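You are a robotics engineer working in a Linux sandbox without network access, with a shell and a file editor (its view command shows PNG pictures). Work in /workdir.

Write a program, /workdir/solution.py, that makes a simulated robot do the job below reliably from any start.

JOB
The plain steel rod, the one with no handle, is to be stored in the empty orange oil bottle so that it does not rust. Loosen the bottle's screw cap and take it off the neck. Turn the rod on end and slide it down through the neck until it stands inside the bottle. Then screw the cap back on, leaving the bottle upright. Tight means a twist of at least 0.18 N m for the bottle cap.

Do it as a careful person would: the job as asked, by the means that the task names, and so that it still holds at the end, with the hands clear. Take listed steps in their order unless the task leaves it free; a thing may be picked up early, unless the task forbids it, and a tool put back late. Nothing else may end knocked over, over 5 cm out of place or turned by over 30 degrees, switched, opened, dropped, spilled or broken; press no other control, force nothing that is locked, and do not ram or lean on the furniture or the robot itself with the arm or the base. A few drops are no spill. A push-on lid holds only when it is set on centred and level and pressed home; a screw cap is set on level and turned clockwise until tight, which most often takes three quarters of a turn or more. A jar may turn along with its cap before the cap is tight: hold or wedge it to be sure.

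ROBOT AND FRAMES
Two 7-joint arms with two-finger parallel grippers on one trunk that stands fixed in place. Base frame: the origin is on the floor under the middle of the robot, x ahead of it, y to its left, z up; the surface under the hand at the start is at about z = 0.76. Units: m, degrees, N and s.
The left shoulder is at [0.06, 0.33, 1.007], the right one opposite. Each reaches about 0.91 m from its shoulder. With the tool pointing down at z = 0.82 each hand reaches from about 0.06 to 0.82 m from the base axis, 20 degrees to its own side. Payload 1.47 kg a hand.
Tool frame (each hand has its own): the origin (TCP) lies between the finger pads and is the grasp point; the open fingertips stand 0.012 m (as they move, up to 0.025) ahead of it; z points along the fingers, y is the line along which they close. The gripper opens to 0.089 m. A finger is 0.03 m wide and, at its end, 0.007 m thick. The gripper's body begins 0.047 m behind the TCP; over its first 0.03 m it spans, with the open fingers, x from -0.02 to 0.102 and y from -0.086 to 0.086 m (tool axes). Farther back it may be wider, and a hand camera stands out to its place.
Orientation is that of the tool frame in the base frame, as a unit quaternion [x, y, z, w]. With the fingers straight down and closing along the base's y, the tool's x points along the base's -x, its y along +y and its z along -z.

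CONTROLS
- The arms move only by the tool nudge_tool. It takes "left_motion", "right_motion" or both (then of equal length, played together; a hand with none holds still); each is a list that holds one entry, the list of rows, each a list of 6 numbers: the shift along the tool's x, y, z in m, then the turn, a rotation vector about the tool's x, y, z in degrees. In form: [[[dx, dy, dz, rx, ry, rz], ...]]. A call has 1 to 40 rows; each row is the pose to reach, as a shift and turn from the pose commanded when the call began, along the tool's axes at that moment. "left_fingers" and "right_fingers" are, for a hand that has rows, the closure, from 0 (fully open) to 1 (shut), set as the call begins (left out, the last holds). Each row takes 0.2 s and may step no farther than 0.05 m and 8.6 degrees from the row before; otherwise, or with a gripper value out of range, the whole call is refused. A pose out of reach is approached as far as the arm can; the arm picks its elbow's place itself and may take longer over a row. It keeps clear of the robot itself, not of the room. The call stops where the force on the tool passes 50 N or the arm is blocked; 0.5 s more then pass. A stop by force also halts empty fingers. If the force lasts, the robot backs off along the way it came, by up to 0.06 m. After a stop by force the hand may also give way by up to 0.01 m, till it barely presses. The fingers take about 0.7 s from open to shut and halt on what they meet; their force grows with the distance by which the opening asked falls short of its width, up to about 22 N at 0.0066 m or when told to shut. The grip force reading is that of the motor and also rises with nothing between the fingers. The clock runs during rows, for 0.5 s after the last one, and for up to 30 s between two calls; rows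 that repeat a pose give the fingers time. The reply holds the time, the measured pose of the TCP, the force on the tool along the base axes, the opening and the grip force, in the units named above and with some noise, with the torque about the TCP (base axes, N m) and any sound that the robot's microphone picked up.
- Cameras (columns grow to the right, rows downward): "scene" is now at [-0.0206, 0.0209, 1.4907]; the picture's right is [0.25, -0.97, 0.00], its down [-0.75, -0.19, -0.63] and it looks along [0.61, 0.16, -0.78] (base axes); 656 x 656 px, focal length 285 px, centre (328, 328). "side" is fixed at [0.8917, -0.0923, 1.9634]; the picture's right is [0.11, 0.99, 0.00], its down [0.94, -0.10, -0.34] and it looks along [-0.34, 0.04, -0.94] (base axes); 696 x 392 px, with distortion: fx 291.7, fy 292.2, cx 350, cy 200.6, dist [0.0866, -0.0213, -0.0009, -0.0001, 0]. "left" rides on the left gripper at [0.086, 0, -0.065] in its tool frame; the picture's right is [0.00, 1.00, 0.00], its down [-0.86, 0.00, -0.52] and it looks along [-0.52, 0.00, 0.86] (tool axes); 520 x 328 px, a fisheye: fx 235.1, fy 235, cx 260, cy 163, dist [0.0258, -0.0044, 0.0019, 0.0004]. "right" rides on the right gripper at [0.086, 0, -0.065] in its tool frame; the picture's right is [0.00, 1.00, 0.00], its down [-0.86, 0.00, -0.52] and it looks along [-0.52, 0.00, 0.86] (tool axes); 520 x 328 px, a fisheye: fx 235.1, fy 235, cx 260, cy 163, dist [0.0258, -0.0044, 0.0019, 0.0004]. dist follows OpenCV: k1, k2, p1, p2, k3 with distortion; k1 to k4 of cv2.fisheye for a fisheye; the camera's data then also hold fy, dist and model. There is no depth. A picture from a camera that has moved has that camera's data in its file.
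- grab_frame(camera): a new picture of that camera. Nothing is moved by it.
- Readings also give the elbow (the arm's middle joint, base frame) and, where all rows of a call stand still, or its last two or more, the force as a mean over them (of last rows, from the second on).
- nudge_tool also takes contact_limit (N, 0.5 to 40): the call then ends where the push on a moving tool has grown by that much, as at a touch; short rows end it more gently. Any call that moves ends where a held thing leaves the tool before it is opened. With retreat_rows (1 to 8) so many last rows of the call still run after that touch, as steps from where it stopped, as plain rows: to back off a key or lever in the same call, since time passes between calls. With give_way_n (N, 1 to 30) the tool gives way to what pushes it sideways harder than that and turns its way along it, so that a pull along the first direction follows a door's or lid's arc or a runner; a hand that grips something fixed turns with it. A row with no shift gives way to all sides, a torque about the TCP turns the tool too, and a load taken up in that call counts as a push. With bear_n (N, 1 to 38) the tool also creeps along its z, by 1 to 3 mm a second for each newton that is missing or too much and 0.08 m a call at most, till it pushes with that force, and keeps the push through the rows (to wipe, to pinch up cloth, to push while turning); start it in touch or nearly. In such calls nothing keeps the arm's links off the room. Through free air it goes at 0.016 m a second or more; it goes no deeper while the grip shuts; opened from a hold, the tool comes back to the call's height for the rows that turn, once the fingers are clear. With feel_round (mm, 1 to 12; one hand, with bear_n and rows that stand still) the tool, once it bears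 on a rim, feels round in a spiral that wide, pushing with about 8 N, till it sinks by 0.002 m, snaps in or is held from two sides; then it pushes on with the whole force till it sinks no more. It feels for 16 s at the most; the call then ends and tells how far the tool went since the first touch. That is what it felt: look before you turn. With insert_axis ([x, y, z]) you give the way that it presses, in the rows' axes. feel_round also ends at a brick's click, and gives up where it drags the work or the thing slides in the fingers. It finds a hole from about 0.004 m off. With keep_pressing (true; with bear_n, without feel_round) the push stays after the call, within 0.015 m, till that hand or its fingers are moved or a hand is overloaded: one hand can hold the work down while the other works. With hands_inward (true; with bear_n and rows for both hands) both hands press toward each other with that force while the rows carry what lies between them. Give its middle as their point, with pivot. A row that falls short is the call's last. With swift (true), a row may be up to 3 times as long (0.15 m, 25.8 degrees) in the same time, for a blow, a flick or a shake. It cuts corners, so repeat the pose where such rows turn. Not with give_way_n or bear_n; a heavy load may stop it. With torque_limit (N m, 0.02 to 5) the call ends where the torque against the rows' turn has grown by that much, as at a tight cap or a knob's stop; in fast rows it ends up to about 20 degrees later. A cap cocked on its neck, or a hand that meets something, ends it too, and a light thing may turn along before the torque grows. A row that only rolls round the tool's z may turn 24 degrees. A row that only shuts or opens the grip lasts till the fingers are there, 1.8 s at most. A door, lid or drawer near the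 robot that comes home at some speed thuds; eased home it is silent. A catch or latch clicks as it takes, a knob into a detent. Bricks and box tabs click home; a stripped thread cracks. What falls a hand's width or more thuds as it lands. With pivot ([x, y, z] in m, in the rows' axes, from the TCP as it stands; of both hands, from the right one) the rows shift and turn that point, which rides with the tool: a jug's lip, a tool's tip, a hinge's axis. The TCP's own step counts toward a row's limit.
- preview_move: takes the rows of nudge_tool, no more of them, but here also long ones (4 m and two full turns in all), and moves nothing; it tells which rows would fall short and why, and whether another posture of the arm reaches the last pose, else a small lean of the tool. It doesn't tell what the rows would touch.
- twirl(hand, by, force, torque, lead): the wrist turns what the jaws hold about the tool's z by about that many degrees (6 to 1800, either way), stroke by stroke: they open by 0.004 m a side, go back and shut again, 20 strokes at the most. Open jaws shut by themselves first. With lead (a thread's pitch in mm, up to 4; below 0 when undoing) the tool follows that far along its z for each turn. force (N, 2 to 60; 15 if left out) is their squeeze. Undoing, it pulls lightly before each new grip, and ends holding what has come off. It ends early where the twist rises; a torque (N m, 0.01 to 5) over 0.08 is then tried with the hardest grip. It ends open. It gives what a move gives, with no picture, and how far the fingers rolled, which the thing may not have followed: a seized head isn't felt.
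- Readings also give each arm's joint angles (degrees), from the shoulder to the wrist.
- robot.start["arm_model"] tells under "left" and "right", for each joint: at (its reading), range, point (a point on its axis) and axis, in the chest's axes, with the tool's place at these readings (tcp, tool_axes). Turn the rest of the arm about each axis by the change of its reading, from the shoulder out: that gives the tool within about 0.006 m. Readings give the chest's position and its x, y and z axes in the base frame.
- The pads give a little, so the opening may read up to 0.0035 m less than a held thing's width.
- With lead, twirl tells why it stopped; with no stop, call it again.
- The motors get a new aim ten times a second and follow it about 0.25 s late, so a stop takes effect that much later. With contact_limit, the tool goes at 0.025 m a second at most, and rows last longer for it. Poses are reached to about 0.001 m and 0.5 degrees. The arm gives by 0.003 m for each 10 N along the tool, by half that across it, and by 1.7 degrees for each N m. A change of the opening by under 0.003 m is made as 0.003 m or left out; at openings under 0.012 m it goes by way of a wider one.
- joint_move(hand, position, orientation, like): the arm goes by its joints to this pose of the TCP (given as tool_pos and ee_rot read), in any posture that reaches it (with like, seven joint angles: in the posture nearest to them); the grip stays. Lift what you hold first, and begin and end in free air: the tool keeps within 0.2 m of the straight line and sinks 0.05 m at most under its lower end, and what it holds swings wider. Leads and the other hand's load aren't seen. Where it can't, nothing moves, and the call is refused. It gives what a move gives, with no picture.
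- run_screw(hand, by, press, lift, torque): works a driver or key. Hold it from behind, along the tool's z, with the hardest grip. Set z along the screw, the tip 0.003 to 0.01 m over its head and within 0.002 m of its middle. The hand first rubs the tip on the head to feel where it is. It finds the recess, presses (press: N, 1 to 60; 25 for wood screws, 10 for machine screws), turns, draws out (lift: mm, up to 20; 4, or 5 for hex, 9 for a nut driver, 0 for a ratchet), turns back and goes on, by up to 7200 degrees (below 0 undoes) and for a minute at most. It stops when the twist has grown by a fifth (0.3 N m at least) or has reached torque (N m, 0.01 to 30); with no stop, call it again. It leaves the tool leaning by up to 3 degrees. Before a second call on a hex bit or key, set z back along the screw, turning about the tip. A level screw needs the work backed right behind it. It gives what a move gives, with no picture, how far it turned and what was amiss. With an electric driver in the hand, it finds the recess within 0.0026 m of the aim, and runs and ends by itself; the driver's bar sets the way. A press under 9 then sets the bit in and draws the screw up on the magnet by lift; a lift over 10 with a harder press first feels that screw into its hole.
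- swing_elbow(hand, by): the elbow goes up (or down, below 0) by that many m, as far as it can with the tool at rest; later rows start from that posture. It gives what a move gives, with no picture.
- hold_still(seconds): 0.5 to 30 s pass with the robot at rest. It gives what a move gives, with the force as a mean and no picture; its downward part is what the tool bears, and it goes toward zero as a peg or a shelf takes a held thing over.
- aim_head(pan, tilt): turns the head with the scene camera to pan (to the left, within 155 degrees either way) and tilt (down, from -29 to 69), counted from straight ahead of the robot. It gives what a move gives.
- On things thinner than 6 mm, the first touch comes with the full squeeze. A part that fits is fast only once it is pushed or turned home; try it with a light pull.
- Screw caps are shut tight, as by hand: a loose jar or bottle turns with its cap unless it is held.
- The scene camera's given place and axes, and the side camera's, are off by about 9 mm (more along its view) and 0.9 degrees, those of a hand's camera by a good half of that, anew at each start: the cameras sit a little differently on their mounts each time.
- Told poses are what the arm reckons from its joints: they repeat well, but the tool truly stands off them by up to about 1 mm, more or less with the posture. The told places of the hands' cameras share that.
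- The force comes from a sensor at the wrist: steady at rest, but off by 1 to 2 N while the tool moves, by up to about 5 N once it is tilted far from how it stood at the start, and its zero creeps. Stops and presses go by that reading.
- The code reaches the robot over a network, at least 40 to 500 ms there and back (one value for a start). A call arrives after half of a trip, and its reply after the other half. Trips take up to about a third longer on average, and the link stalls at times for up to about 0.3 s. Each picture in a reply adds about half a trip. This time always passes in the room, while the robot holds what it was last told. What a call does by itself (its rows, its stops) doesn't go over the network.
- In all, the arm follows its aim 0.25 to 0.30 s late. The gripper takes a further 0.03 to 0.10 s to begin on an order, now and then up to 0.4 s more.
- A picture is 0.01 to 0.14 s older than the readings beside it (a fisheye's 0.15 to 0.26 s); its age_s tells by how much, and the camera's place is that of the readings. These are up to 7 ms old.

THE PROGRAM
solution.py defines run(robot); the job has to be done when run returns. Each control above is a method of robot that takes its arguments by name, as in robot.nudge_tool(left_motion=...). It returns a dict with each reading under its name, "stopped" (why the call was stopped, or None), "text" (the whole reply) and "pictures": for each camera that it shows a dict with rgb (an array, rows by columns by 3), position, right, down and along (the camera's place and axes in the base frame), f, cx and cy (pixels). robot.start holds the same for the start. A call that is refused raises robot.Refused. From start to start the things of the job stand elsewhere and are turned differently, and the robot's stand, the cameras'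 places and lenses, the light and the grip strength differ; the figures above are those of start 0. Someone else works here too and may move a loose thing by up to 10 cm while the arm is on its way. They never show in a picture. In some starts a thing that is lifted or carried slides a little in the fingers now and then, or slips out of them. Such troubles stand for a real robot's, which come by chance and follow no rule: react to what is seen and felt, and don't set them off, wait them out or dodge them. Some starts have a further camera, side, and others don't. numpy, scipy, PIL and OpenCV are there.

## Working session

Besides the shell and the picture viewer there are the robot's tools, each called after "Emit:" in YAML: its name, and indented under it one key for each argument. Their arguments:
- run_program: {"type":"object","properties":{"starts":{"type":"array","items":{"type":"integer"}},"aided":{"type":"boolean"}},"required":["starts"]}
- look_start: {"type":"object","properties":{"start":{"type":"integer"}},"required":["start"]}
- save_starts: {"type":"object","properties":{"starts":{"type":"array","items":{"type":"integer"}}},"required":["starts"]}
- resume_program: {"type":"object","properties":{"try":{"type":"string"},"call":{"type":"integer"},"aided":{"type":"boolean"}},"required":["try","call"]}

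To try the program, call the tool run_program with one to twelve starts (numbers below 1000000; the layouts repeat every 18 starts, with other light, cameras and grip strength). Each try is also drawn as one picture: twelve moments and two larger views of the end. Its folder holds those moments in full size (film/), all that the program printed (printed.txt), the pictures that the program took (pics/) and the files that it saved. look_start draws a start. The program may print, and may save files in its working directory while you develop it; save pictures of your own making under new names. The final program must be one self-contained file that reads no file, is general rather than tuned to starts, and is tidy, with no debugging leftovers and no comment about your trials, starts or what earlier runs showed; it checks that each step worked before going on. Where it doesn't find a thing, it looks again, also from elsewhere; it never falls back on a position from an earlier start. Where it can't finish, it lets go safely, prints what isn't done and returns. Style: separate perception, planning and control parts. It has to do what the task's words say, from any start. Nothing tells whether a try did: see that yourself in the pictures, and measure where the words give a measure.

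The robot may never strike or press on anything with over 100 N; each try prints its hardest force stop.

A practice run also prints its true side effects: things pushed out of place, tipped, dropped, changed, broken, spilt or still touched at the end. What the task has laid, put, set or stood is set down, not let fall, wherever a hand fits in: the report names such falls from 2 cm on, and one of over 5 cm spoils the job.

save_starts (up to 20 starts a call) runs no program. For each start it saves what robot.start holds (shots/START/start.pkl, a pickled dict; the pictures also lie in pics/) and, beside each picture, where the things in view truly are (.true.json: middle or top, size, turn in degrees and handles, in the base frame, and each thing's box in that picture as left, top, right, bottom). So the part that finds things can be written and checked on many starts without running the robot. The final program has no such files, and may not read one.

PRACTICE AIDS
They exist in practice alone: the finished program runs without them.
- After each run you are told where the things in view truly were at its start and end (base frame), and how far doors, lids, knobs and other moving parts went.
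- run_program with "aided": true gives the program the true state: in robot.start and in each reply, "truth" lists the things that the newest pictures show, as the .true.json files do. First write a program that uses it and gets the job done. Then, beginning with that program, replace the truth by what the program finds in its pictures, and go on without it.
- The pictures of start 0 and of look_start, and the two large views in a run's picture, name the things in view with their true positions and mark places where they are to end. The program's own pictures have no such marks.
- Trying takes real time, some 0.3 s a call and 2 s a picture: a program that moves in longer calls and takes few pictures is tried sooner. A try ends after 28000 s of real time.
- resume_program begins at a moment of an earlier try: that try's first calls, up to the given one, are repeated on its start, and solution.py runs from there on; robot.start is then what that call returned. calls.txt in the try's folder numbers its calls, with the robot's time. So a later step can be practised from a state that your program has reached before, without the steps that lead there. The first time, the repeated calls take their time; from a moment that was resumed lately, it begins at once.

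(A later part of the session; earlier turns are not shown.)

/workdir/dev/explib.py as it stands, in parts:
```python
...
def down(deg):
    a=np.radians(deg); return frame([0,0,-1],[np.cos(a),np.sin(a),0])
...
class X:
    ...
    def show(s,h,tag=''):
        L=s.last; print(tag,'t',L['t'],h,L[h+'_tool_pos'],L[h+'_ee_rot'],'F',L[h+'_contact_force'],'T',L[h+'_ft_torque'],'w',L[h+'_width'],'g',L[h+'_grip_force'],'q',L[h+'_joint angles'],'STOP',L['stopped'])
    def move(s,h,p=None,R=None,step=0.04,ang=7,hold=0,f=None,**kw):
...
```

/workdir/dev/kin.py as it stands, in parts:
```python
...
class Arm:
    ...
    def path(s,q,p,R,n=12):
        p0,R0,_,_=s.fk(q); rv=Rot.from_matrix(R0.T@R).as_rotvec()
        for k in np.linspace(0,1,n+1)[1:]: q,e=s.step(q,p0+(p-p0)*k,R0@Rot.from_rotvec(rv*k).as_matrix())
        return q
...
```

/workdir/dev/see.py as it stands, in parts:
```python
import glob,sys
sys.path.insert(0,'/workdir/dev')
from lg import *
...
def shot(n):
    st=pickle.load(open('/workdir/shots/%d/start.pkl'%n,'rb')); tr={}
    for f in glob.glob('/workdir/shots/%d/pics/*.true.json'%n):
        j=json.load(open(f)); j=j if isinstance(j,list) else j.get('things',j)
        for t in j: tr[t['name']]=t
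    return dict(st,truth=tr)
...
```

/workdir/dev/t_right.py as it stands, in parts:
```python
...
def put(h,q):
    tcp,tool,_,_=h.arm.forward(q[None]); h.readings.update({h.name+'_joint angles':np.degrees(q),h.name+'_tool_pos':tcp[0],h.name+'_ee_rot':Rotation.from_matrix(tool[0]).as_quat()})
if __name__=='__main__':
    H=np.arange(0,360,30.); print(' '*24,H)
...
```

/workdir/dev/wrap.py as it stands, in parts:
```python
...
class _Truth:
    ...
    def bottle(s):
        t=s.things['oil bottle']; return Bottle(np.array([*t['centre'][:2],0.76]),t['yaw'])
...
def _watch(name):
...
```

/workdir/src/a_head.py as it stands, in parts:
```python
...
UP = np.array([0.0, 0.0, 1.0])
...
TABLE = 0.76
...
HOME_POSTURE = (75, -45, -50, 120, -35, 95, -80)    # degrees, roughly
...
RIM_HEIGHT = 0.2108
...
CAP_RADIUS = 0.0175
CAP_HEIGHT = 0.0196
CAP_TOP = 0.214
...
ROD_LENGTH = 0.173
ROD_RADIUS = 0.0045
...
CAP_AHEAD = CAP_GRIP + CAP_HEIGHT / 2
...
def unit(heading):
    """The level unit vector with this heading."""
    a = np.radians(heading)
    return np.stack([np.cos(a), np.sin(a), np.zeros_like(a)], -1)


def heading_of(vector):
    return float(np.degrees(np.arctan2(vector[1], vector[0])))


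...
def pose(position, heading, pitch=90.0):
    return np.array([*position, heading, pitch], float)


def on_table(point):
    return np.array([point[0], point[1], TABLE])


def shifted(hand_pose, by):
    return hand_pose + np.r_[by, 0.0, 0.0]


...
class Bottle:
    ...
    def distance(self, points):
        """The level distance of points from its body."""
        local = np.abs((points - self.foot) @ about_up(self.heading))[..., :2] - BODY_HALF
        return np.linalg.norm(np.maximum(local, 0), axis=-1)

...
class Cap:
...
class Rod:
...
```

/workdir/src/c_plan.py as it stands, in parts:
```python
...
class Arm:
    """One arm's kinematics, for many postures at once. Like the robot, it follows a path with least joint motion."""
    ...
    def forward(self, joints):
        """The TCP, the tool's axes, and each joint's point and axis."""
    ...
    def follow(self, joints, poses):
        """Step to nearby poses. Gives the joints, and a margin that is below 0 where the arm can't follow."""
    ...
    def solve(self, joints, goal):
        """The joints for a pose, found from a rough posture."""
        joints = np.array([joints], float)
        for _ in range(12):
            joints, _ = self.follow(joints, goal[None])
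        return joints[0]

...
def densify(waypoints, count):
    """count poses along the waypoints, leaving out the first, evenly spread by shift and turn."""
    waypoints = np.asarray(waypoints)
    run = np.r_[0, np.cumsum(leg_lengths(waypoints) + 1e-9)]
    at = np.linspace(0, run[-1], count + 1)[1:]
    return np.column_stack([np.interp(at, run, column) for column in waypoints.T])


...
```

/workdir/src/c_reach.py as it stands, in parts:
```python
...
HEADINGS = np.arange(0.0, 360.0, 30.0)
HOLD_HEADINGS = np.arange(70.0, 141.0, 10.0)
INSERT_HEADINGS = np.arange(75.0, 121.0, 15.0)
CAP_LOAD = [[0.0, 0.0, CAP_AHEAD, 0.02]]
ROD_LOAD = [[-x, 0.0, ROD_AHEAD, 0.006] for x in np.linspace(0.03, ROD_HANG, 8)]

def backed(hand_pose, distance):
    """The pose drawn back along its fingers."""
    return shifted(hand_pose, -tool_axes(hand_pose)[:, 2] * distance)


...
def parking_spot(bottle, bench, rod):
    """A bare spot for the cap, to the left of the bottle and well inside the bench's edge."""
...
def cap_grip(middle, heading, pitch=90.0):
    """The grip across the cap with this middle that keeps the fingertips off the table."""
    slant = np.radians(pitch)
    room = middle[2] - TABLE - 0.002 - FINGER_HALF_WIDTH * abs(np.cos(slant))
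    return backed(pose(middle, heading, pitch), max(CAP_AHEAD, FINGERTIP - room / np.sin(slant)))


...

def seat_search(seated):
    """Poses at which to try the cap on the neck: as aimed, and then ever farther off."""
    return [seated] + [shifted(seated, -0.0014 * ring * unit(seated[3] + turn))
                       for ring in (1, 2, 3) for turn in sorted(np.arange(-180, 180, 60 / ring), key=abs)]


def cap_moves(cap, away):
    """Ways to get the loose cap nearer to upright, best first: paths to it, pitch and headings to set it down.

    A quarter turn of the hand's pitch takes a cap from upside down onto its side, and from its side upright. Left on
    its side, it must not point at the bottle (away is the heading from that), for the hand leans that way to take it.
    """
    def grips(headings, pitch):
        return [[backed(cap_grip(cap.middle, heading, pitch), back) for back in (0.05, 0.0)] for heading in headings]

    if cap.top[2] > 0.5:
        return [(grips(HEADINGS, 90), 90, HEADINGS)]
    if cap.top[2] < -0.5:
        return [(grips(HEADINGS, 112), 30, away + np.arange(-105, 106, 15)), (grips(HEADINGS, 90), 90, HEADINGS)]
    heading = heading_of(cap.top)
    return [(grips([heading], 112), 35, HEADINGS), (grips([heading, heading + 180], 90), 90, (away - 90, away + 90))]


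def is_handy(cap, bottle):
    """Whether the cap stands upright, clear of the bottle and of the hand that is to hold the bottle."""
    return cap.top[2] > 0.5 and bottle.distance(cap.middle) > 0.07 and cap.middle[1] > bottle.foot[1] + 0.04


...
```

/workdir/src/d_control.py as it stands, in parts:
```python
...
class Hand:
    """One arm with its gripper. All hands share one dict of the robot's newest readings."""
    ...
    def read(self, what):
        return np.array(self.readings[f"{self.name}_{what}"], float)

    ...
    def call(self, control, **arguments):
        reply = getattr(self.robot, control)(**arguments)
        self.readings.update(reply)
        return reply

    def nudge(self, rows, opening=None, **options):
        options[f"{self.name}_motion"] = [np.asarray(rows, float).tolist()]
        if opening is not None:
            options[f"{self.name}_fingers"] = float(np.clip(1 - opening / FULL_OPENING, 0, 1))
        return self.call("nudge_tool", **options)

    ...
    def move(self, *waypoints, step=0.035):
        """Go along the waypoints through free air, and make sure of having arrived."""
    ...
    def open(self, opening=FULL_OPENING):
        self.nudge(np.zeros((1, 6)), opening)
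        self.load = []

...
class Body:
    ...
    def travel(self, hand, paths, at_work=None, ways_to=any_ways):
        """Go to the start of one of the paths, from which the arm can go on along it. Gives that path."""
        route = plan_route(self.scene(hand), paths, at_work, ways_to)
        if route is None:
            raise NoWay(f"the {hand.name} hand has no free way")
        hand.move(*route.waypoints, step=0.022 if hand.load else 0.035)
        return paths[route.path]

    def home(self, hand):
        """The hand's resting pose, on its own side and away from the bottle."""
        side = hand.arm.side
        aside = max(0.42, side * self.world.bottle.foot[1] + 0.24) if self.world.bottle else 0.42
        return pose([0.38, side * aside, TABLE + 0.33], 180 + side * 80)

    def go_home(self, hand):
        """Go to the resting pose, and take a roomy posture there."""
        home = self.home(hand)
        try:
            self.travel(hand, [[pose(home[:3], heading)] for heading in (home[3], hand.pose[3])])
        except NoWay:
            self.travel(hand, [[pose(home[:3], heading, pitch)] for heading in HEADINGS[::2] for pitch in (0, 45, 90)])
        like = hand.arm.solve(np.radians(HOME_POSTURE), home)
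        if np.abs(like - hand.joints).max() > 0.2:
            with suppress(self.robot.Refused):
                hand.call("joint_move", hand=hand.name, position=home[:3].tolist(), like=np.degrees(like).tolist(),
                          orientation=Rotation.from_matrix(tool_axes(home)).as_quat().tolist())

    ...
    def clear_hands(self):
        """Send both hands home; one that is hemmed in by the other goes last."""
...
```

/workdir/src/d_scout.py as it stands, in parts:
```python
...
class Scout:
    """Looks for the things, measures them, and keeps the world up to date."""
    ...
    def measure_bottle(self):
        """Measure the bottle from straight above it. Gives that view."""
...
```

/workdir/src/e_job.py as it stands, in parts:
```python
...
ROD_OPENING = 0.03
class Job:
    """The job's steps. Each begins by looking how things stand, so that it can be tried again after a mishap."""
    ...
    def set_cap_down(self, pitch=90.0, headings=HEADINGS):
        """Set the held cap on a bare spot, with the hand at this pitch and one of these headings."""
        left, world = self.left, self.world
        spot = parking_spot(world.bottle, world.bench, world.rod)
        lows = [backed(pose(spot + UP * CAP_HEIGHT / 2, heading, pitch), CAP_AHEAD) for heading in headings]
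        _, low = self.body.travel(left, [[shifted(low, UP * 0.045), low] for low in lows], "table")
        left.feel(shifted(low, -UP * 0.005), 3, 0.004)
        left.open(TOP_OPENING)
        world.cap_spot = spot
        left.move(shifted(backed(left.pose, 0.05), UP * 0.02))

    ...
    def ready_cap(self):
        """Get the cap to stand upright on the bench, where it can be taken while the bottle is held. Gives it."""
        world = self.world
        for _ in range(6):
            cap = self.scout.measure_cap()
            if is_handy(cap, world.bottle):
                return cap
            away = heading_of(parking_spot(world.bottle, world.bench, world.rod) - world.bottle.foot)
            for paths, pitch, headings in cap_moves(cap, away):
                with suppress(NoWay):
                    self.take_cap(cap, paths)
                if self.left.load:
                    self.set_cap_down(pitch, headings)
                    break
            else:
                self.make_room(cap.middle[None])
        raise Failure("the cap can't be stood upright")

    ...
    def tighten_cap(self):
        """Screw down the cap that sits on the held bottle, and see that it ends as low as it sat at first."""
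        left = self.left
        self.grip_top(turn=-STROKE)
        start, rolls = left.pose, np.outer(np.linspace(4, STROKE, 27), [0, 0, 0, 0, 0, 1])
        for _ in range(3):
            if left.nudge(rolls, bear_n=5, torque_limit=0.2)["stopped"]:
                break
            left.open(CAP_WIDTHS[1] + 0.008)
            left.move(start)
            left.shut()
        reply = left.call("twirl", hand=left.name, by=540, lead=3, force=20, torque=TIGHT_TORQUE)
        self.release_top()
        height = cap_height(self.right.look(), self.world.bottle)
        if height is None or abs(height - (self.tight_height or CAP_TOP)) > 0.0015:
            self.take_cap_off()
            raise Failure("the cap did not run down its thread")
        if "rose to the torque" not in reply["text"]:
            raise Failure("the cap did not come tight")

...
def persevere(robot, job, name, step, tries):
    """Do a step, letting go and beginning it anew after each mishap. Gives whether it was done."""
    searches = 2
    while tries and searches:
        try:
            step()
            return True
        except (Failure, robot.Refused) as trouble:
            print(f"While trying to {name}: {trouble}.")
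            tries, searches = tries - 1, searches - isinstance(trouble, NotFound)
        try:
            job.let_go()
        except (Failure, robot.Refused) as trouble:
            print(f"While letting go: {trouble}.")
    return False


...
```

```bash
cd /workdir && python3 - <<'E'
import sys; sys.path.insert(0,'dev'); from sub import sub
s=open('src/c_reach.py').read(); a=s.index('def cap_moves'); b=s.index('def is_handy')
sub('c_reach.py',s[a:b],'''def cap_moves(cap):
    """Ways to get the loose cap nearer to upright, best first: paths to it, pitch and headings to set it down.

    A quarter turn of the hand's pitch takes a cap from upside down onto its side, and from its side upright. For the
    latter the hand leans the way that the cap's top points; where it has no room for that, the cap is turned first.
    """
    def grips(headings, pitch):
        return [[backed(cap_grip(cap.middle, heading, pitch), back) for back in (0.05, 0.0)] for heading in headings]

    if cap.top[2] > 0.5:
        return [(grips(HEADINGS, 90), 90, HEADINGS)]
    if cap.top[2] < -0.5:
        return [(grips(HEADINGS, 112), 30, HEADINGS), (grips(HEADINGS, 90), 90, HEADINGS)]
    heading = heading_of(cap.top)
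    turns = [(grips([heading + half], 90), 90, LEAN_HEADINGS + half) for half in (0, 180)]
    return [(grips([heading], 112), 35, HEADINGS), *turns]


''')
sub('c_reach.py','''INSERT_HEADINGS = np.arange(75.0, 121.0, 15.0)
''','''INSERT_HEADINGS = np.arange(75.0, 121.0, 15.0)
LEAN_HEADINGS = np.arange(0.0, 61.0, 30.0)      # from the parked cap, away from the robot and the bottle
''')
sub('e_job.py','''            away = heading_of(parking_spot(world.bottle, world.bench, world.rod) - world.bottle.foot)
            for paths, pitch, headings in cap_moves(cap, away):''','''            for paths, pitch, headings in cap_moves(cap):''')
E
cat > dev/ksim.py <<'E'
"""kinematic stand-in for the robot: runs the real Job with true perception"""
import sys,io,contextlib; sys.path.insert(0,'/workdir/dev')
from see import *
for f in sorted(glob.glob('/workdir/src/[cde]*.py')): exec(compile(open(f).read(),f,'exec'))
class Strip:
    def __init__(s,a=.23,b=.54): s.a,s.b=a,b
    def room(s,p):
        p=np.atleast_2d(p); return np.minimum(p[...,0]-s.a,s.b-p[...,0]).clip(0)
class Sim:
    class Refused(Exception): pass
    def __init__(s,B,cap=None,rod=None):
        s.start=shot(0); s.B,s.cap,s.rod=B,cap,rod; s.arms={h:Arm(s.start,h) for h in('left','right')}
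        s.q={h:np.radians(s.start[h+'_joint angles']) for h in s.arms}; s.w={h:.0887 for h in s.arms}; s.held={h:None for h in s.arms}; s.notes=[]; s.calls=0
    def fk(s,h): tcp,tool,_,_=s.arms[h].forward(s.q[h][None]); return tcp[0],tool[0]
    def reply(s,stopped=None):
        s.calls+=1; r=dict(stopped=stopped,text='rose to the torque')
        for h in s.arms:
            p,R=s.fk(h); r.update({h+'_joint angles':np.degrees(s.q[h]),h+'_tool_pos':p,h+'_ee_rot':Rotation.from_matrix(R).as_quat(),h+'_width':s.w[h],h+'_grip_force':20*(s.held[h] is not None)})
        return r
    def hold_still(s,**k): return s.reply()
    def twirl(s,hand,by,**k):
        if by<0: s.cap=Cap(s.B.foot+UP*(CAP_TOP-CAP_HEIGHT/2),UP); s.held[hand]=None
        return s.reply()
    def aim_head(s,**k): return s.reply()
    def joint_move(s,hand,like,**k): s.q[hand]=np.radians(like); return s.reply()
    def fingers(s,h,f):
        p,R=s.fk(h); held=s.held[h]
        if f>.99:
            if held: return
            tip=p+R[:,2]*.02
            if s.cap and np.linalg.norm(s.cap.middle-tip)<.02: s.held[h]=('cap',(s.cap.middle-p)@R,s.cap.top@R); s.w[h]=.034; s.notes.append('pick')
            elif np.linalg.norm(s.B.foot+UP*.2-tip)<.02: s.held[h]=('top',(s.B.foot-p)@R,unit(s.B.heading)@R); s.w[h]=.027 if s.cap else .034
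            elif np.linalg.norm(s.B.foot+UP*.125-tip)<.03: s.held[h]=('body',); s.w[h]=.073
            elif s.rod and np.linalg.norm(s.rod.ends-tip,axis=1).min()<.02: s.held[h]=('rod',(s.rod.ends-p)@R); s.w[h]=.009; s.notes.append('rod '+h)
            else: s.w[h]=0
            return
        s.w[h]=.0887*(1-f); s.held[h]=None
        if held and held[0]=='cap':
            m,t=p+R@held[1],R@held[2]
            if m[2]>.9: s.cap=None; s.notes.append('seated')
            elif abs(t[2])>.7: s.cap=Cap(on_table(m)+UP*CAP_HEIGHT/2,UP*np.sign(t[2]))
            else: s.cap=Cap(on_table(m)+UP*CAP_RADIUS,unit(heading_of(t)+np.random.normal()*8)); s.notes.append('side %.0f'%heading_of(t))
        if held and held[0]=='top':
            B=Bottle(on_table(p+R@held[1]),heading_of(R@held[2]))
            if not s.held['right']:
                if np.linalg.norm(B.foot-s.B.foot)>.005: s.notes.append('shift %s'%(B.foot-s.B.foot)[:2].round(2))
                s.B=B
        if held and held[0]=='rod': s.rod=Rod(p+held[1]@R.T)
    def nudge_tool(s,**k):
        for h,arm in s.arms.items():
            if h+'_motion' not in k: continue
            if h+'_fingers' in k: s.fingers(h,k[h+'_fingers'])
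            p,R=s.fk(h); rows=np.array(k[h+'_motion'][0])
            if not rows.any(): continue
            last=np.zeros(6)
            for i,row in enumerate(rows):
                d=row-last
                if i<len(rows)-1 and np.linalg.norm(d[:3])<.02 and np.linalg.norm(d[3:])<4: continue
                last=row; x,y,z=(R@Rotation.from_rotvec(row[3:],degrees=True).as_matrix()).T
                q,m=arm.follow(s.q[h][None],pose(p+R@row[:3],heading_of([-y[1],y[0]]),np.degrees(np.arctan2(-z[2],x[2])))[None])
                if m[0]<-.3: s.notes.append('LIMIT'); break
                s.q[h]=q[0]
        return s.reply('torque' if 'torque_limit' in k else None)
SIM=[None]
Hand.look=lambda s:s
def find_cap(v,middle,radius,bottle):
    c=SIM[0].cap; return c if np.linalg.norm(on_table(c.middle)-middle)<radius else None
def find_rod(v,middle,radius):
    c=SIM[0].rod; return c if np.linalg.norm(c.ends.mean(0)-middle)<radius else None
def refind_bottle(*a): return SIM[0].B
def find_mouth(v,b): return SIM[0].B.foot+UP*RIM_HEIGHT if SIM[0].cap else None
def fit_held_cap(*a): return Cap(np.array([0,0,CAP_AHEAD]),-UP)
def cap_height(*a): return CAP_TOP
def make(B,cap=None,rod=None,bench=None):
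    sim=SIM[0]=Sim(B,cap,rod); job=Job(sim); w=job.world; w.bottle,w.bench,w.capped=B,bench or Strip(),cap is None
    w.rod=rod or Rod(np.array([[.3,-.2,.765],[.45,-.25,.765]])); w.rod_inside=rod is None; w.rod_spot=on_table(w.rod.ends.mean(0))
    if cap: w.cap_spot=on_table(cap.middle)
    for h in job.body.hands: h.call('joint_move',hand=h.name,like=np.degrees(h.arm.solve(np.radians(HOME_POSTURE),job.body.home(h))))
    return sim,job
def cap_case(seed):
    r=np.random.default_rng(seed); np.random.seed(seed); t=time.time()
    B=Bottle(on_table([r.uniform(.28,.47),r.uniform(-.15,.27)]),r.uniform(75,135))
    while True:
        m=on_table([r.uniform(.25,.52),B.foot[1]+r.uniform(-.2,.35)])
        if B.distance(m)>.018: break
    kind=r.integers(4); cap=[Cap(m+UP*CAP_HEIGHT/2,UP),Cap(m+UP*CAP_HEIGHT/2,-UP)][kind] if kind<2 else Cap(m+UP*CAP_RADIUS,unit(r.uniform(0,360)))
    sim,job=make(B,cap,bench=Strip(r.uniform(.19,.25),r.uniform(.5,.6))); buf=io.StringIO()
    with contextlib.redirect_stdout(buf): ok=persevere(sim,job,'close',job.close_bottle,3) and persevere(sim,job,'back',job.put_bottle_back,2)
    return '%d %s B %s %.0f cap %s %s: %s %s %.0fs'%(seed,'ok' if ok else 'FAILED',B.foot[:2].round(2),B.heading,m[:2].round(2),cap.top[2] or round(heading_of(cap.top)),', '.join(sim.notes),buf.getvalue().replace('While trying to','|').replace('\n',''),time.time()-t)
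if __name__=='__main__':
    from multiprocessing import Pool
    f=globals()[sys.argv[1]]; seeds=eval(sys.argv[2])
    for l in Pool(os.cpu_count()).imap(f,seeds): print(l[:330],flush=True)
E
nproc; export OMP_NUM_THREADS=1 OPENBLAS_NUM_THREADS=1; time python3 dev/ksim.py cap_case "range(30)"
```

```text
2multiprocessing.pool.RemoteTraceback: 
"""
Traceback (most recent call last):
  File "/workdir/dev/ksim.py", line 81, in cap_case
    r=np.random.default_rng(seed); np.random.seed(seed); t=time.time()
                                                           ^^^^
NameError: name 'time' is not defined. Did you forget to import 'time'?
"""

The above exception was the direct cause of the following exception:

Traceback (most recent call last):
  File "/workdir/dev/ksim.py", line 93, in <module>
    for l in Pool(os.cpu_count()).imap(f,seeds): print(l[:330],flush=True)
             ~~~~~~~~~~~~~~~~~~~~~~~~~^^^^^^^^^
NameError: name 'time' is not defined

real	0m0.535s
user	0m0.406s
sys	0m0.082s
```

```bash
cd /workdir; sed -i 's/^import sys,io,contextlib;/import sys,io,contextlib,time;/' dev/ksim.py; export OMP_NUM_THREADS=1 OPENBLAS_NUM_THREADS=1; time python3 dev/ksim.py cap_case "range(30)"
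```

```text
0 ok B [ 0.4  -0.04] 77 cap [0.25 0.21] -142: pick, pick, seated  6s
1 ok B [0.38 0.25] 84 cap [0.51 0.22] -62: pick, LIMIT, pick, seated | close: the right hand did not get where it was sent (out of reach). 6s
2 ok B [ 0.33 -0.02] 124 cap [0.27 0.11] 68: pick, pick, seated  4s
3 ok B [ 0.3  -0.05] 123 cap [ 0.41 -0.2 ] -1.0: pick, side -120, pick, side -0, pick, pick, seated  7s
4 ok B [0.46 0.06] 134 cap [0.27 0.2 ] -1.0: pick, side -90, pick, side -0, pick, pick, seated  7s
5 ok B [0.43 0.19] 106 cap [0.33 0.02] -1.0: pick, side -180, pick, pick, seated  5s
6 ok B [ 0.38 -0.01] 97 cap [0.35 0.34] 1.0: pick, seated  5s
7 ok B [0.4  0.23] 122 cap [0.31 0.19] -1.0: pick, side -90, pick, side -0, pick, pick, seated  14s
8 ok B [0.34 0.26] 94 cap [0.46 0.54] 1.0: pick, seated  5s
9 ok B [ 0.45 -0.03] 111 cap [0.46 0.16] -50: pick, pick, seated  3s
10 ok B [ 0.46 -0.06] 125 cap [0.29 0.02] 1.0: pick, seated  3s
11 ok B [0.3  0.06] 111 cap [ 0.26 -0.06] -1.0: pick, side -150, pick, side -0, pick, pick, seated  7s
12 ok B [0.33 0.25] 86 cap [0.31 0.42] -37: pick, LIMIT, pick, seated | close: the right hand did not get where it was sent (out of reach). 7s
13 ok B [0.44 0.21] 124 cap [0.32 0.05] -139: pick, pick, seated  7s
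14 ok B [0.44 0.  ] 117 cap [0.48 0.15] 1.0: pick, seated  4s
15 ok B [0.41 0.19] 96 cap [0.26 0.31] -101: pick, pick, seated  6s
16 ok B [0.39 0.03] 81 cap [0.34 0.17] -1.0: pick, side 30, pick, pick, seated  8s
17 ok B [ 0.44 -0.08] 108 cap [ 0.35 -0.16] -1.0: pick, side -90, pick, side -0, pick, pick, seated  7s
18 ok B [0.36 0.15] 92 cap [0.27 0.48] -128: pick, side -0, pick, pick, seated  4s
19 ok B [0.36 0.24] 91 cap [0.27 0.21] 1.0: shift [ 0.06 -0.03], pick, pick, seated, shift [-0.06  0.03]  21s
20 ok B [0.33 0.04] 82 cap [ 0.27 -0.1 ] -110: pick, pick, seated  7s
21 ok B [0.43 0.1 ] 118 cap [0.27 0.25] 152: pick, side 60, pick, pick, seated  8s
22 ok B [ 0.35 -0.07] 80 cap [ 0.43 -0.01] 1.0: shift [-0.02 -0.1 ], pick, seated, shift [0.02 0.1 ]  19s
23 ok B [0.41 0.12] 83 cap [0.28 0.28] 73: pick, pick, seated  4s
24 ok B [0.34 0.02] 109 cap [0.39 0.13] -45: shift [-0.02 -0.06], pick, pick, seated, shift [0.02 0.06]  10s
25 FAILED B [ 0.31 -0.15] 88 cap [ 0.35 -0.35] -3:  | close: it lies where the hand can't get at it.| close: it lies where the hand can't get at it.| close: it lies where the hand can't get at it. 42s
26 ok B [ 0.37 -0.05] 79 cap [0.44 0.2 ] -1.0: pick, side -120, pick, pick, seated  5s
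27 ok B [ 0.41 -0.02] 82 cap [0.34 0.29] 1.0: pick, seated  4s
28 ok B [0.44 0.22] 121 cap [0.26 0.05] -45: pick, pick, seated  4s
29 ok B [0.29 0.06] 106 cap [ 0.32 -0.07] 142: pick, side 60, pick, pick, seated  7s
real	2m15.042s
user	3m55.170s
sys	0m8.064s
```

```bash
cd /workdir && export OMP_NUM_THREADS=1 OPENBLAS_NUM_THREADS=1; python3 - <<'E'
import sys; sys.path.insert(0,'dev')
import ksim, traceback
from ksim import *
mv=Hand.move
def m(s,*w,**k):
    q=np.degrees(s.joints).round(); p=s.pose
    try: mv(s,*w,**k)
    except Failure:
        print([f.name for f in traceback.extract_stack()][-5:]); print(q,p,np.array(w).round(2),np.degrees(s.joints).round(),s.pose,sep='\n'); raise
Hand.move=m
for k in (1,12): print(cap_case(k))
E
grep -h "FAIL.*\(slipped\|did not come away\)" runs/0*/log.txt | grep "left hand\|cap has\|come away" | cut -c1-200 | wc -l
for f in $(grep -l "FAIL.*\(left hand held has slipped\|cap has slipped\|did not come away\)" runs/0*/log.txt); do echo $f; grep -A400 "FAIL.*\(left hand held has slipped\|cap has slipped\|did not come away\)" $f | grep "FAIL\|find_cap: at" | awk '/FAIL/{p=1; print substr($0,1,75)} /find_cap/{if(p) print substr($0,1,90); p=0}'; done | head -70
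```

```text
1 ok B [0.38 0.25] 84 cap [0.51 0.22] -62: pick, LIMIT, pick, seated ['persevere', 'close_bottle', 'hold_bottle', 'travel', 'm'][ 63. -54. -46. 120. -36. 101. -76.][  0.38  -0.42   1.09 100.    90.  ][[  0.38  -0.42   1.09 100.    90.  ] [  0.33   0.13   1.17 100.    90.  ] [  0.38   0.12   0.95  90.49  40.5 ] [  0.36   0.11   0.88  83.65   0.  ]][ 85.  -2. -35. 126.  48.  34. -78.][ 0.3674  0.1265  0.9909 92.36   50.2151]| close: the right hand did not get where it was sent (out of reach). 6s
12 ok B [0.33 0.25] 86 cap [0.31 0.42] -37: pick, LIMIT, LIMIT, pick, seated ['persevere', 'close_bottle', 'hold_bottle', 'travel', 'm'][ 63. -54. -46. 120. -36. 101. -76.][  0.38  -0.42   1.09 100.    90.  ][[  0.38  -0.42   1.09 100.    90.  ] [  0.38  -0.01   1.14 100.    90.  ] [  0.33   0.11   0.94  86.36  77.53] [  0.32   0.11   0.88  86.36   0.  ]][ 91.  -2. -34. 137.  47.  20. -71.][ 0.3266  0.1104  0.9229 86.3591 55.7247]| close: the right hand did not get where it was sent (out of reach).['persevere', 'close_bottle', 'hold_bottle', 'travel', 'm'][ 52. -46. -43. 121. -29.  95. -84.][  0.38  -0.42   1.09 100.    90.  ][[  0.38  -0.42   1.09 100.    90.  ] [  0.35   0.05   1.15  97.81  90.  ] [  0.32   0.06   1.07  97.59  61.07] [  0.32   0.11   0.88  86.36   0.  ]][ 100.  -20.  -47.  144.   80.   22. -114.][ 0.3199  0.0836  0.9804 92.2634 32.1187]| close: the right hand did not get where it was sent (out of reach). 9s
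18
runs/019_start7/log.txt
[520] FAIL in seat_cap what the left hand held has slipped out | cap {'cent
[632] FAIL in search_cap the cap is not seen on the bench | cap {'centre': 
[734] FAIL in search_cap the cap is not seen on the bench | cap {'centre': 
[844] FAIL in search_cap the cap is not seen on the bench | cap {'centre': 
[955] FAIL in search_cap the cap is not seen on the bench | cap {'centre': 
[1059] FAIL in search_cap the cap is not seen on the bench | cap {'centre':
[1166] FAIL in search_cap the cap is not seen on the bench | cap {'centre':
[1269] FAIL in search_cap the cap is not seen on the bench | cap {'centre':
runs/019_start8/log.txt
[359] FAIL in seat_cap what the left hand held has slipped out | cap {'cent
[400]      #183 find_cap: at [0.401 0.053 0.778] top [ 0.57 -0.82 -0.  ] err [ 1.1  0.1 -0
[504] FAIL in grip_top the left hand has no free way | cap {'centre': [0.28
runs/019_start9/log.txt
[478] FAIL in seat_cap what the left hand held has slipped out | cap {'cent
[514]      #227 find_cap: at [0.388 0.441 0.768] top [0. 0. 1.] err [-0.9  1.5 -2.2] tilt 
runs/022_start114/log.txt
[195] FAIL in set_cap_down what the left hand held has slipped out | cap {'
[274] FAIL in take_rod what the right hand held has slipped out | cap {'cen
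[385] FAIL in store_rod what the right hand held has slipped out | cap {'ce
[472] FAIL in store_rod what the right hand held has slipped out | cap {'ce
[538] FAIL in take_rod what the right hand held has slipped out | cap {'cen
[664]      #300 find_cap: at [0.447 0.173 0.777] top [-0.4  -0.92 -0.  ] err [-0.1  0.5 -0
runs/023_start17/log.txt
[185] FAIL in set_cap_down what the left hand held has slipped out | cap {'
[264] FAIL in take_rod what the right hand held has slipped out | cap {'cen
[355] FAIL in store_rod what the right hand held has slipped out | cap {'ce
[418] FAIL in take_rod what the right hand held has slipped out | cap {'cen
[496] FAIL in store_rod what the right hand held has slipped out | cap {'ce
[577] FAIL in store_rod what the right hand held has slipped out | cap {'ce
[690] FAIL in store_rod what the right hand held has slipped out | cap {'ce
[824]      #364 find_cap: at [0.452 0.518 0.77 ] top [-0. -0. -1.] err [-0.3 -0.7 -0.2] ti
[852] FAIL in set_cap_down what the left hand held has slipped out | cap {'
[882]      #395 find_cap: at [0.415 0.463 0.771] top [-0. -0. -1.] err [-0.5 -1.1  0.5] ti
[996] FAIL in seat_cap what the left hand held has slipped out | cap {'cent
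[1038]      #475 find_cap: at [0.284 0.501 0.77 ] top [-0. -0. -1.] err [-0.6  0.3 -0.2] t
[1111] FAIL in set_cap_down what the left hand held has slipped out | cap {
[1141]      #524 find_cap: at [0.35  0.391 0.77 ] top [0. 0. 1.] err [-0.4 -0.5 -0.2] tilt
runs/029_start216/log.txt
[204] FAIL in take_cap_off the cap did not come away | cap {'centre': [0.30
[304] FAIL in set_cap_down what the left hand held has slipped out | cap {'
[382] FAIL in take_rod what the right hand held has slipped out | cap {'cen
[505]      #218 find_cap: at [0.392 0.276 0.772] top [-0. -0. -1.] err [-1.1  0.   2.4] ti
runs/031_start1008/log.txt
[211] FAIL in set_cap_down what the left hand held has slipped out | cap {'
[282] FAIL in take_rod what the right hand held has slipped out | cap {'cen
[347] FAIL in store_rod what the right hand held has slipped out | cap {'ce
[484]      #221 find_cap: at [0.387 0.323 0.77 ] top [-0. -0. -1.] err [ 0.6 -0.5 -0.1] ti
[509] FAIL in take_cap what the left hand held has slipped out | cap {'cent
[538]      #249 find_cap: at [0.413 0.326 0.77 ] top [-0. -0. -1.] err [ 0.5  0.  -0.2] ti
[606] FAIL in set_cap_down what the left hand held has slipped out | cap {'
[639]      #299 find_cap: at [0.328 0.469 0.77 ] top [-0. -0. -1.] err [-0.2  0.5 -0.2] ti
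runs/031_start17/log.txt
[469] FAIL in seat_cap what the left hand held has slipped out | cap {'cent
[502]      #224 find_cap: at [0.379 0.387 0.769] top [0. 0. 1.] err [-0.3 -0.4 -0.6] tilt 
[542] FAIL in seat_cap what the left hand held has slipped out | cap {'cent
[575]      #261 find_cap: at [0.419 0.328 0.779] top [ 0.96 -0.26  0.  ] err [-1.1 -1.7  1
runs/031_start230/log.txt
[864] FAIL in seat_cap what the left hand held has slipped out | cap {'cent
[896]      #421 find_cap: at [0.375 0.429 0.769] top [0. 0. 1.] err [ 0.9  0.8 -1.5] tilt 
[940] FAIL in seat_cap what the left hand held has slipped out | cap {'cent
[976]      #465 find_cap: at [0.44  0.297 0.77 ] top [0. 0. 1.] err [ 0.2  0.8 -0.3] tilt 
runs/031_start233/log.txt
[204] FAIL in set_cap_down what the left hand held has slipped out | cap {'
[274] FAIL in take_rod what the right hand held has slipped out | cap {'cen
[332] FAIL in take_rod what the right hand held has slipped out | cap {'cen
[452]      #207 find_cap: at [0.379 0.39  0.768] top [0. 0. 1.] err [-0.3 -0.2 -1.7] tilt 
```

```bash
cd /workdir && export OMP_NUM_THREADS=1 OPENBLAS_NUM_THREADS=1; python3 - <<'E'
import sys; sys.path.insert(0,'dev')
from ksim import *
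B=Bottle(on_table([.33,.25]),86.36); sim,job=make(B); h=job.right
for q0,W in (([ 63., -54., -46., 120., -36., 101., -76.],[[0.38,-0.42,1.09,100,90],[0.38,-0.01,1.14,100,90],[.33,.11,.94,86.36,77.53],[.32,.11,.885,86.36,0]]),):
  for n in (33,100):
    q=h.arm.solve(np.radians(q0),np.array(W[0],float))[None]
    for i,p in enumerate(densify(W,n)):
        q,m=h.arm.follow(q,p[None])
        if i>.6*n and (n<50 or i%3==2): print(p.round(2),np.degrees(q[0]).round(),m.round(2))
    print()
E
```

```text
[ 0.33  0.11  0.94 86.36 75.58] [ 91.   3. -35. 123.  13.  43. -39.] [2.04]
[ 0.33  0.11  0.93 86.36 69.28] [ 91.   0. -35. 129.  19.  35. -44.] [1.76]
[ 0.33  0.11  0.93 86.36 62.98] [ 91.  -2. -35. 133.  28.  27. -53.] [1.39]
[ 0.33  0.11  0.93 86.36 56.68] [ 92.  -2. -35. 137.  44.  21. -67.] [1.07]
[ 0.33  0.11  0.92 86.36 50.39] [ 94.  -2. -36. 138.  65.  18. -87.] [0.95]
[ 0.33  0.11  0.92 86.36 44.09] [  95.   -2.  -38.  138.   86.   20. -108.] [1.07]
[ 0.32  0.11  0.91 86.36 37.79] [  95.   -1.  -39.  139.  103.   24. -125.] [1.34]
[ 0.32  0.11  0.91 86.36 31.49] [  93.    0.  -41.  140.  115.   32. -137.] [1.68]
[ 0.32  0.11  0.9  86.36 25.19] [  92.    2.  -42.  143.  122.   41. -146.] [1.73]
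[ 0.32  0.11  0.9  86.36 18.89] [  90.    5.  -43.  145.  128.   52. -152.] [1.33]
[ 0.32  0.11  0.89 86.36 12.6 ] [  88.   10.  -44.  147.  132.   64. -156.] [1.07]
[ 0.32  0.11  0.89 86.36  6.3 ] [  86.   16.  -43.  149.  136.   77. -158.] [0.9]
[ 0.32  0.11  0.88 86.36  0.  ] [  83.   23.  -41.  149.  140.   90. -160.] [0.78]

[ 0.33  0.11  0.94 86.36 76.9 ] [ 90.   4. -34. 122.  12.  45. -38.] [2.09]
[ 0.33  0.11  0.94 86.36 70.67] [ 90.   1. -34. 127.  17.  36. -43.] [1.84]
[ 0.33  0.11  0.93 86.36 64.43] [ 90.  -1. -34. 132.  26.  29. -51.] [1.49]
[ 0.33  0.11  0.93 86.36 58.2 ] [ 91.  -2. -34. 136.  39.  22. -64.] [1.15]
[ 0.33  0.11  0.92 86.36 51.96] [ 93.  -2. -35. 138.  59.  19. -82.] [0.97]
[ 0.33  0.11  0.92 86.36 45.73] [  94.   -2.  -36.  138.   81.   19. -102.] [1.03]
[ 0.33  0.11  0.91 86.36 39.49] [  93.   -1.  -37.  138.   99.   23. -121.] [1.26]
[ 0.32  0.11  0.91 86.36 33.26] [  92.   -0.  -39.  140.  112.   29. -134.] [1.58]
[ 0.32  0.11  0.9  86.36 27.02] [  91.    1.  -40.  142.  120.   38. -144.] [1.87]
[ 0.32  0.11  0.9  86.36 20.78] [  89.    4.  -41.  145.  126.   48. -151.] [1.43]
[ 0.32  0.11  0.9  86.36 14.55] [  87.    8.  -42.  147.  131.   60. -155.] [1.13]
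[ 0.32  0.11  0.89 86.36  8.31] [  85.   13.  -42.  148.  134.   72. -158.] [0.93]
[ 0.32  0.11  0.89 86.36  2.08] [  82.   20.  -40.  149.  138.   85. -160.] [0.78]
```

```bash
cd /workdir && python3 - <<'E'
import sys; sys.path.insert(0,'dev'); from sub import sub
sub('e_job.py','''        """Set the held cap on a bare spot, with the hand at this pitch and one of these headings."""''','''        """Set the held cap on a bare spot, with the hand at this pitch and, if it can, at one of these headings."""''')
sub('e_job.py','''        lows = [backed(pose(spot + UP * CAP_HEIGHT / 2, heading, pitch), CAP_AHEAD) for heading in headings]
        _, low = self.body.travel(left, [[shifted(low, UP * 0.045), low] for low in lows], "table")
''','''        try:
            _, low = self.body.travel(left, cap_landings(spot, headings, pitch), "table")
        except NoWay:
            _, low = self.body.travel(left, cap_landings(spot, HEADINGS, pitch), "table")
''')
sub('c_reach.py','''def seat_search(seated):''','''def cap_landings(spot, headings, pitch):
    """Paths that lower the held cap onto this spot of the bench."""
    lows = [backed(pose(spot + UP * CAP_HEIGHT / 2, heading, pitch), CAP_AHEAD) for heading in headings]
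    return [[shifted(low, UP * 0.045), low] for low in lows]


def seat_search(seated):''')
sub('c_reach.py','(grips(HEADINGS, 112), 30, HEADINGS)','(grips(HEADINGS, 112), 30, LEAN_HEADINGS)')
s=open('dev/ksim.py').read()
s=s.replace('''                q,m=arm.follow(s.q[h][None],pose(p+R@row[:3],heading_of([-y[1],y[0]]),np.degrees(np.arctan2(-z[2],x[2])))[None])
''','''                g=pose(p+R@row[:3],heading_of([-y[1],y[0]]),np.degrees(np.arctan2(-z[2],x[2])))[None]; q,m=arm.follow(s.q[h][None],g)
                if m[0]<-1: q,m=arm.follow(q,g)
''')
s=s.replace("if __name__=='__main__':",'''def _watch(s): s.measure_bottle(); s.body.clear_hands()
Scout.watch_neck=_watch
Job.aim_rod=lambda *a:-UP
def _lower(s,hand,down,before):
    p=hand.pose; hand.load,s.world.rod_inside=[],True; hand.move(pose([*p[:2],TABLE+RIM_HEIGHT+.0165],*p[3:])); hand.open(ROD_OPENING)
    hand.move(shifted(hand.pose, UP * 0.02), shifted(backed(hand.pose, 0.08), UP * 0.03)); return True
Job.lower_rod=_lower
def rod_case(seed):
    r=np.random.default_rng(seed); np.random.seed(seed); t=time.time()
    B=Bottle(on_table([r.uniform(.28,.47),r.uniform(-.15,.27)]),r.uniform(75,135)); bench=Strip(r.uniform(.19,.25),r.uniform(.5,.6))
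    while True:
        m=on_table([r.uniform(.26,.5),r.uniform(-.48,B.foot[1]+.15)]); hd=r.uniform(0,360); rod=Rod(m+UP*ROD_RADIUS+np.outer([.5,-.5],unit(hd))*ROD_LENGTH)
        if B.distance(rod.points).min()>.005: break
    sim,job=make(B,Cap(parking_spot(B,bench,rod)+UP*CAP_HEIGHT/2,UP),rod,bench); buf=io.StringIO()
    with contextlib.redirect_stdout(buf): ok=persevere(sim,job,'rod',job.store_rod,4) and persevere(sim,job,'close',job.close_bottle,3) and persevere(sim,job,'back',job.put_bottle_back,2)
    return '%d %s B %s %.0f rod %s %.0f: %s %s %.0fs'%(seed,'ok' if ok else 'FAILED',B.foot[:2].round(2),B.heading,m[:2].round(2),hd,', '.join(sim.notes),buf.getvalue().replace('While trying to','|').replace('\\n',''),time.time()-t)
def bottle_case(seed):
    r=np.random.default_rng(seed); np.random.seed(seed); t=time.time()
    B=Bottle(on_table([r.uniform(.25,.55),r.uniform(-.25,.37)]),r.uniform(0,180)); bench=Strip(min(B.foot[0]-.06,r.uniform(.19,.25)),max(B.foot[0]+.07,r.uniform(.5,.6)))
    sim,job=make(B,None,None,bench); buf=io.StringIO()
    with contextlib.redirect_stdout(buf): ok=persevere(sim,job,'open',job.open_bottle,3) and persevere(sim,job,'close',job.close_bottle,3) and persevere(sim,job,'back',job.put_bottle_back,2)
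    return '%d %s B %s %.0f: %s %s %.0fs'%(seed,'ok' if ok else 'FAILED',B.foot[:2].round(2),B.heading,', '.join(sim.notes),buf.getvalue().replace('While trying to','|').replace('\\n',''),time.time()-t)
if __name__=='__main__':''')
open('dev/ksim.py','w').write(s)
E
export OMP_NUM_THREADS=1 OPENBLAS_NUM_THREADS=1; (python3 dev/ksim.py cap_case "range(200)" > v/k_cap.txt; python3 dev/ksim.py rod_case "range(120)" > v/k_rod.txt; python3 dev/ksim.py bottle_case "range(100)" > v/k_bot.txt) 2>&1 | tail -20
```

```text
Still running in the background as job /tmp/bash_jobs.1000/b00355d3fe23 (pid 4512).
```

```bash
cd /workdir && wc -l v/k_*.txt; grep "FAILED\||\|LIMIT" v/k_cap.txt | cut -c1-260; awk '{n=gsub(/pick/,"pick"); c[n]++} END{for(k in c) print k,c[k]}' v/k_cap.txt; cat runs/037_start1026/printed.txt; grep -n twirl runs/037_start1026/calls.txt
```

```text
151 v/k_cap.txt
25 FAILED B [ 0.31 -0.15] 88 cap [ 0.35 -0.35] -3:  | close: it lies where the hand can't get at it.| close: it lies where the hand can't get at it.| close: it lies where the hand can't get at it. 42s
39 ok B [0.38 0.08] 83 cap [0.33 0.2 ] -1.0: pick, LIMIT, side 30, pick, pick, seated  10s
92 FAILED B [ 0.39 -0.12] 96 cap [ 0.34 -0.3 ] 13:  | close: it lies where the hand can't get at it.| close: it lies where the hand can't get at it.| close: it lies where the hand can't get at it. 41s
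137 ok B [ 0.44 -0.03] 101 cap [0.38 0.08] 1.0: pick, LIMIT, LIMIT, LIMIT, LIMIT, LIMIT, LIMIT, pick, seated | close: the left hand did not get where it was sent (out of reach).While letting go: the left hand did not get where it was sent (out of reach).| clos
0 2
1 28
2 65
3 52
4 4
While trying to take the cap off: the cap did not come away.
The rod is in the bottle, and the cap is tight.
91:91 197.8 s twirl
126:126 277.0 s twirl
237:237 552.0 s twirl
```

View /workdir/runs/037_start1026/film.png

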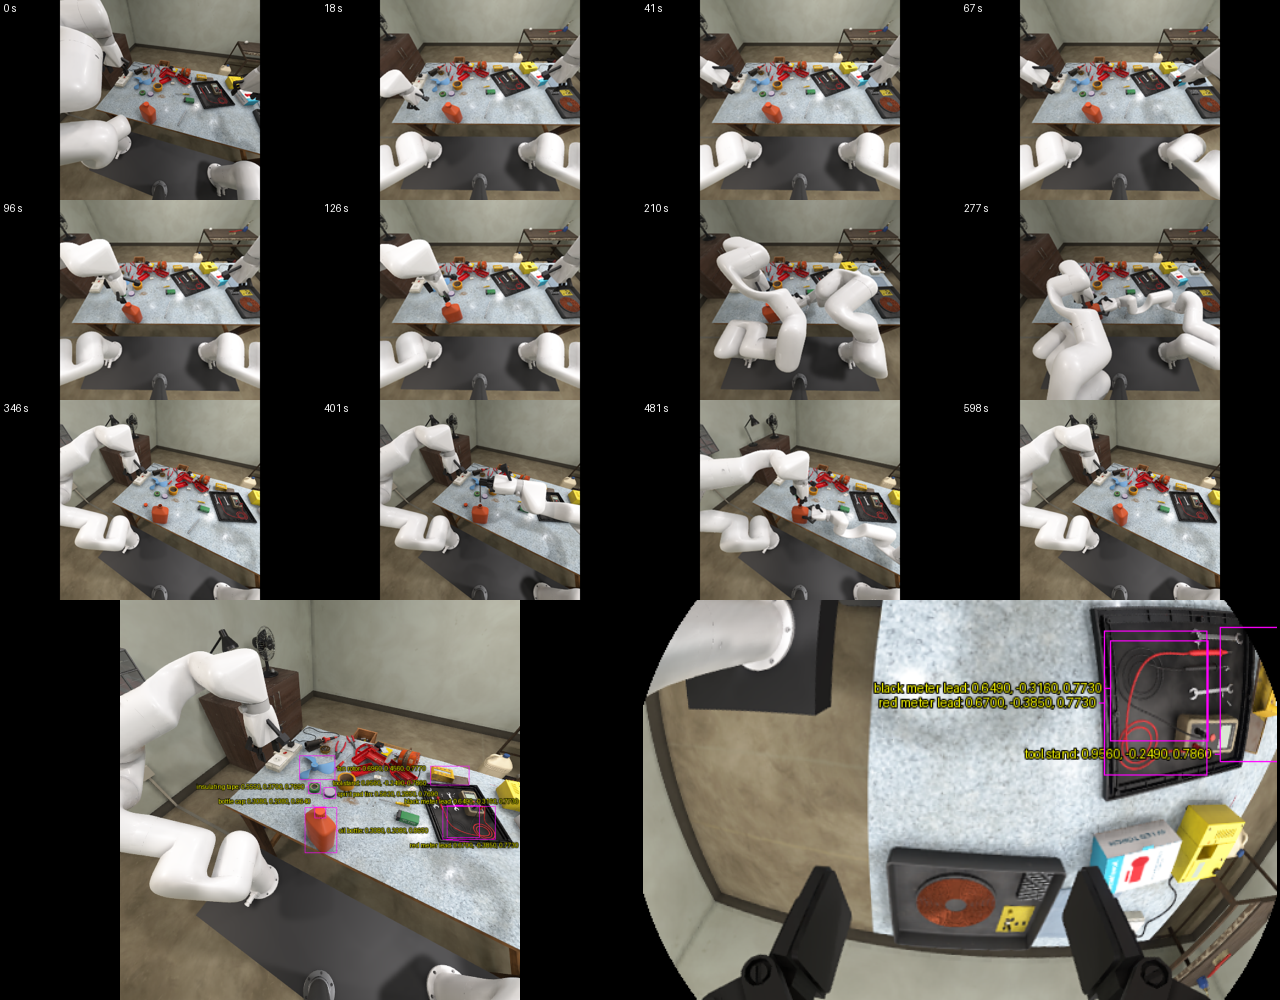

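```bash
cd /workdir && grep -B8 -A2 "did not come away" runs/029_start216/log.txt | cut -c1-420; grep -h " twirl " runs/031_start1008/log.txt | cut -c1-400
```

```text
[152] #78 take_cap_off
[152] #78 grip_top
[158]      #82 refind_bottle: at [0.307 0.209] h110 err [-0.3 -0.8] 0.7 | again 0.79 
[164]      feel left False short by [ 0.   0.3 -0.5] [ 0.1 -0.1  0.1]
[165]      shut left 0.0343 22.4
[201]       twirl ['fingers rolled: -230.0', 'strokes: 5', 'stopped: the arm has no room for the strokes'] the arm has no room for the strokes [   0.3056    0.2102    0.9845 -158.5704   90.1551] [ 0.03 -0.03  0.01] [-0.2 -0.1  0. ]
[202]      shut left 0.0339 23.3
[204]      feel left True short by [  0.4   0.6 -21.4] [-0.4  0.3 -1.4]
[204] FAIL in take_cap_off the cap did not come away | cap {'centre': [0.307, 0.211, 0.972], 'yaw': 155.0, 'tilt': 0, 'foot_top_z': [0.962, 0.982], 'seen': 203.6} rod {'centre': [0.388, -0.064, 0.765], 'yaw': -17.0, 'tilt': 1, 'foot_top_z': [0.759, 0.771], 'seen': 203.6}
[204] #89 let_go
[244] #101 open_bottle
[190]       twirl ['fingers rolled: -408.0', 'strokes: 3', 'stopped: it has come off its thread and is still held'] it has come off its thread and is still held [   0.3071    0.2088    0.9904 -161.8107   90.4528] [-0.04  0.   -0.01] [ 0.   0.3 -0.4]
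[824]       twirl ['fingers rolled: 10.0', 'strokes: 2', 'stopped: the twist at the wrist rose to the torque asked for'] the twist at the wrist rose to the torque asked for [  0.3095   0.2107   0.9804 -83.3528  89.6765] [-0.08 -0.1   0.  ] [-0.6  0.7 -1. ]
```

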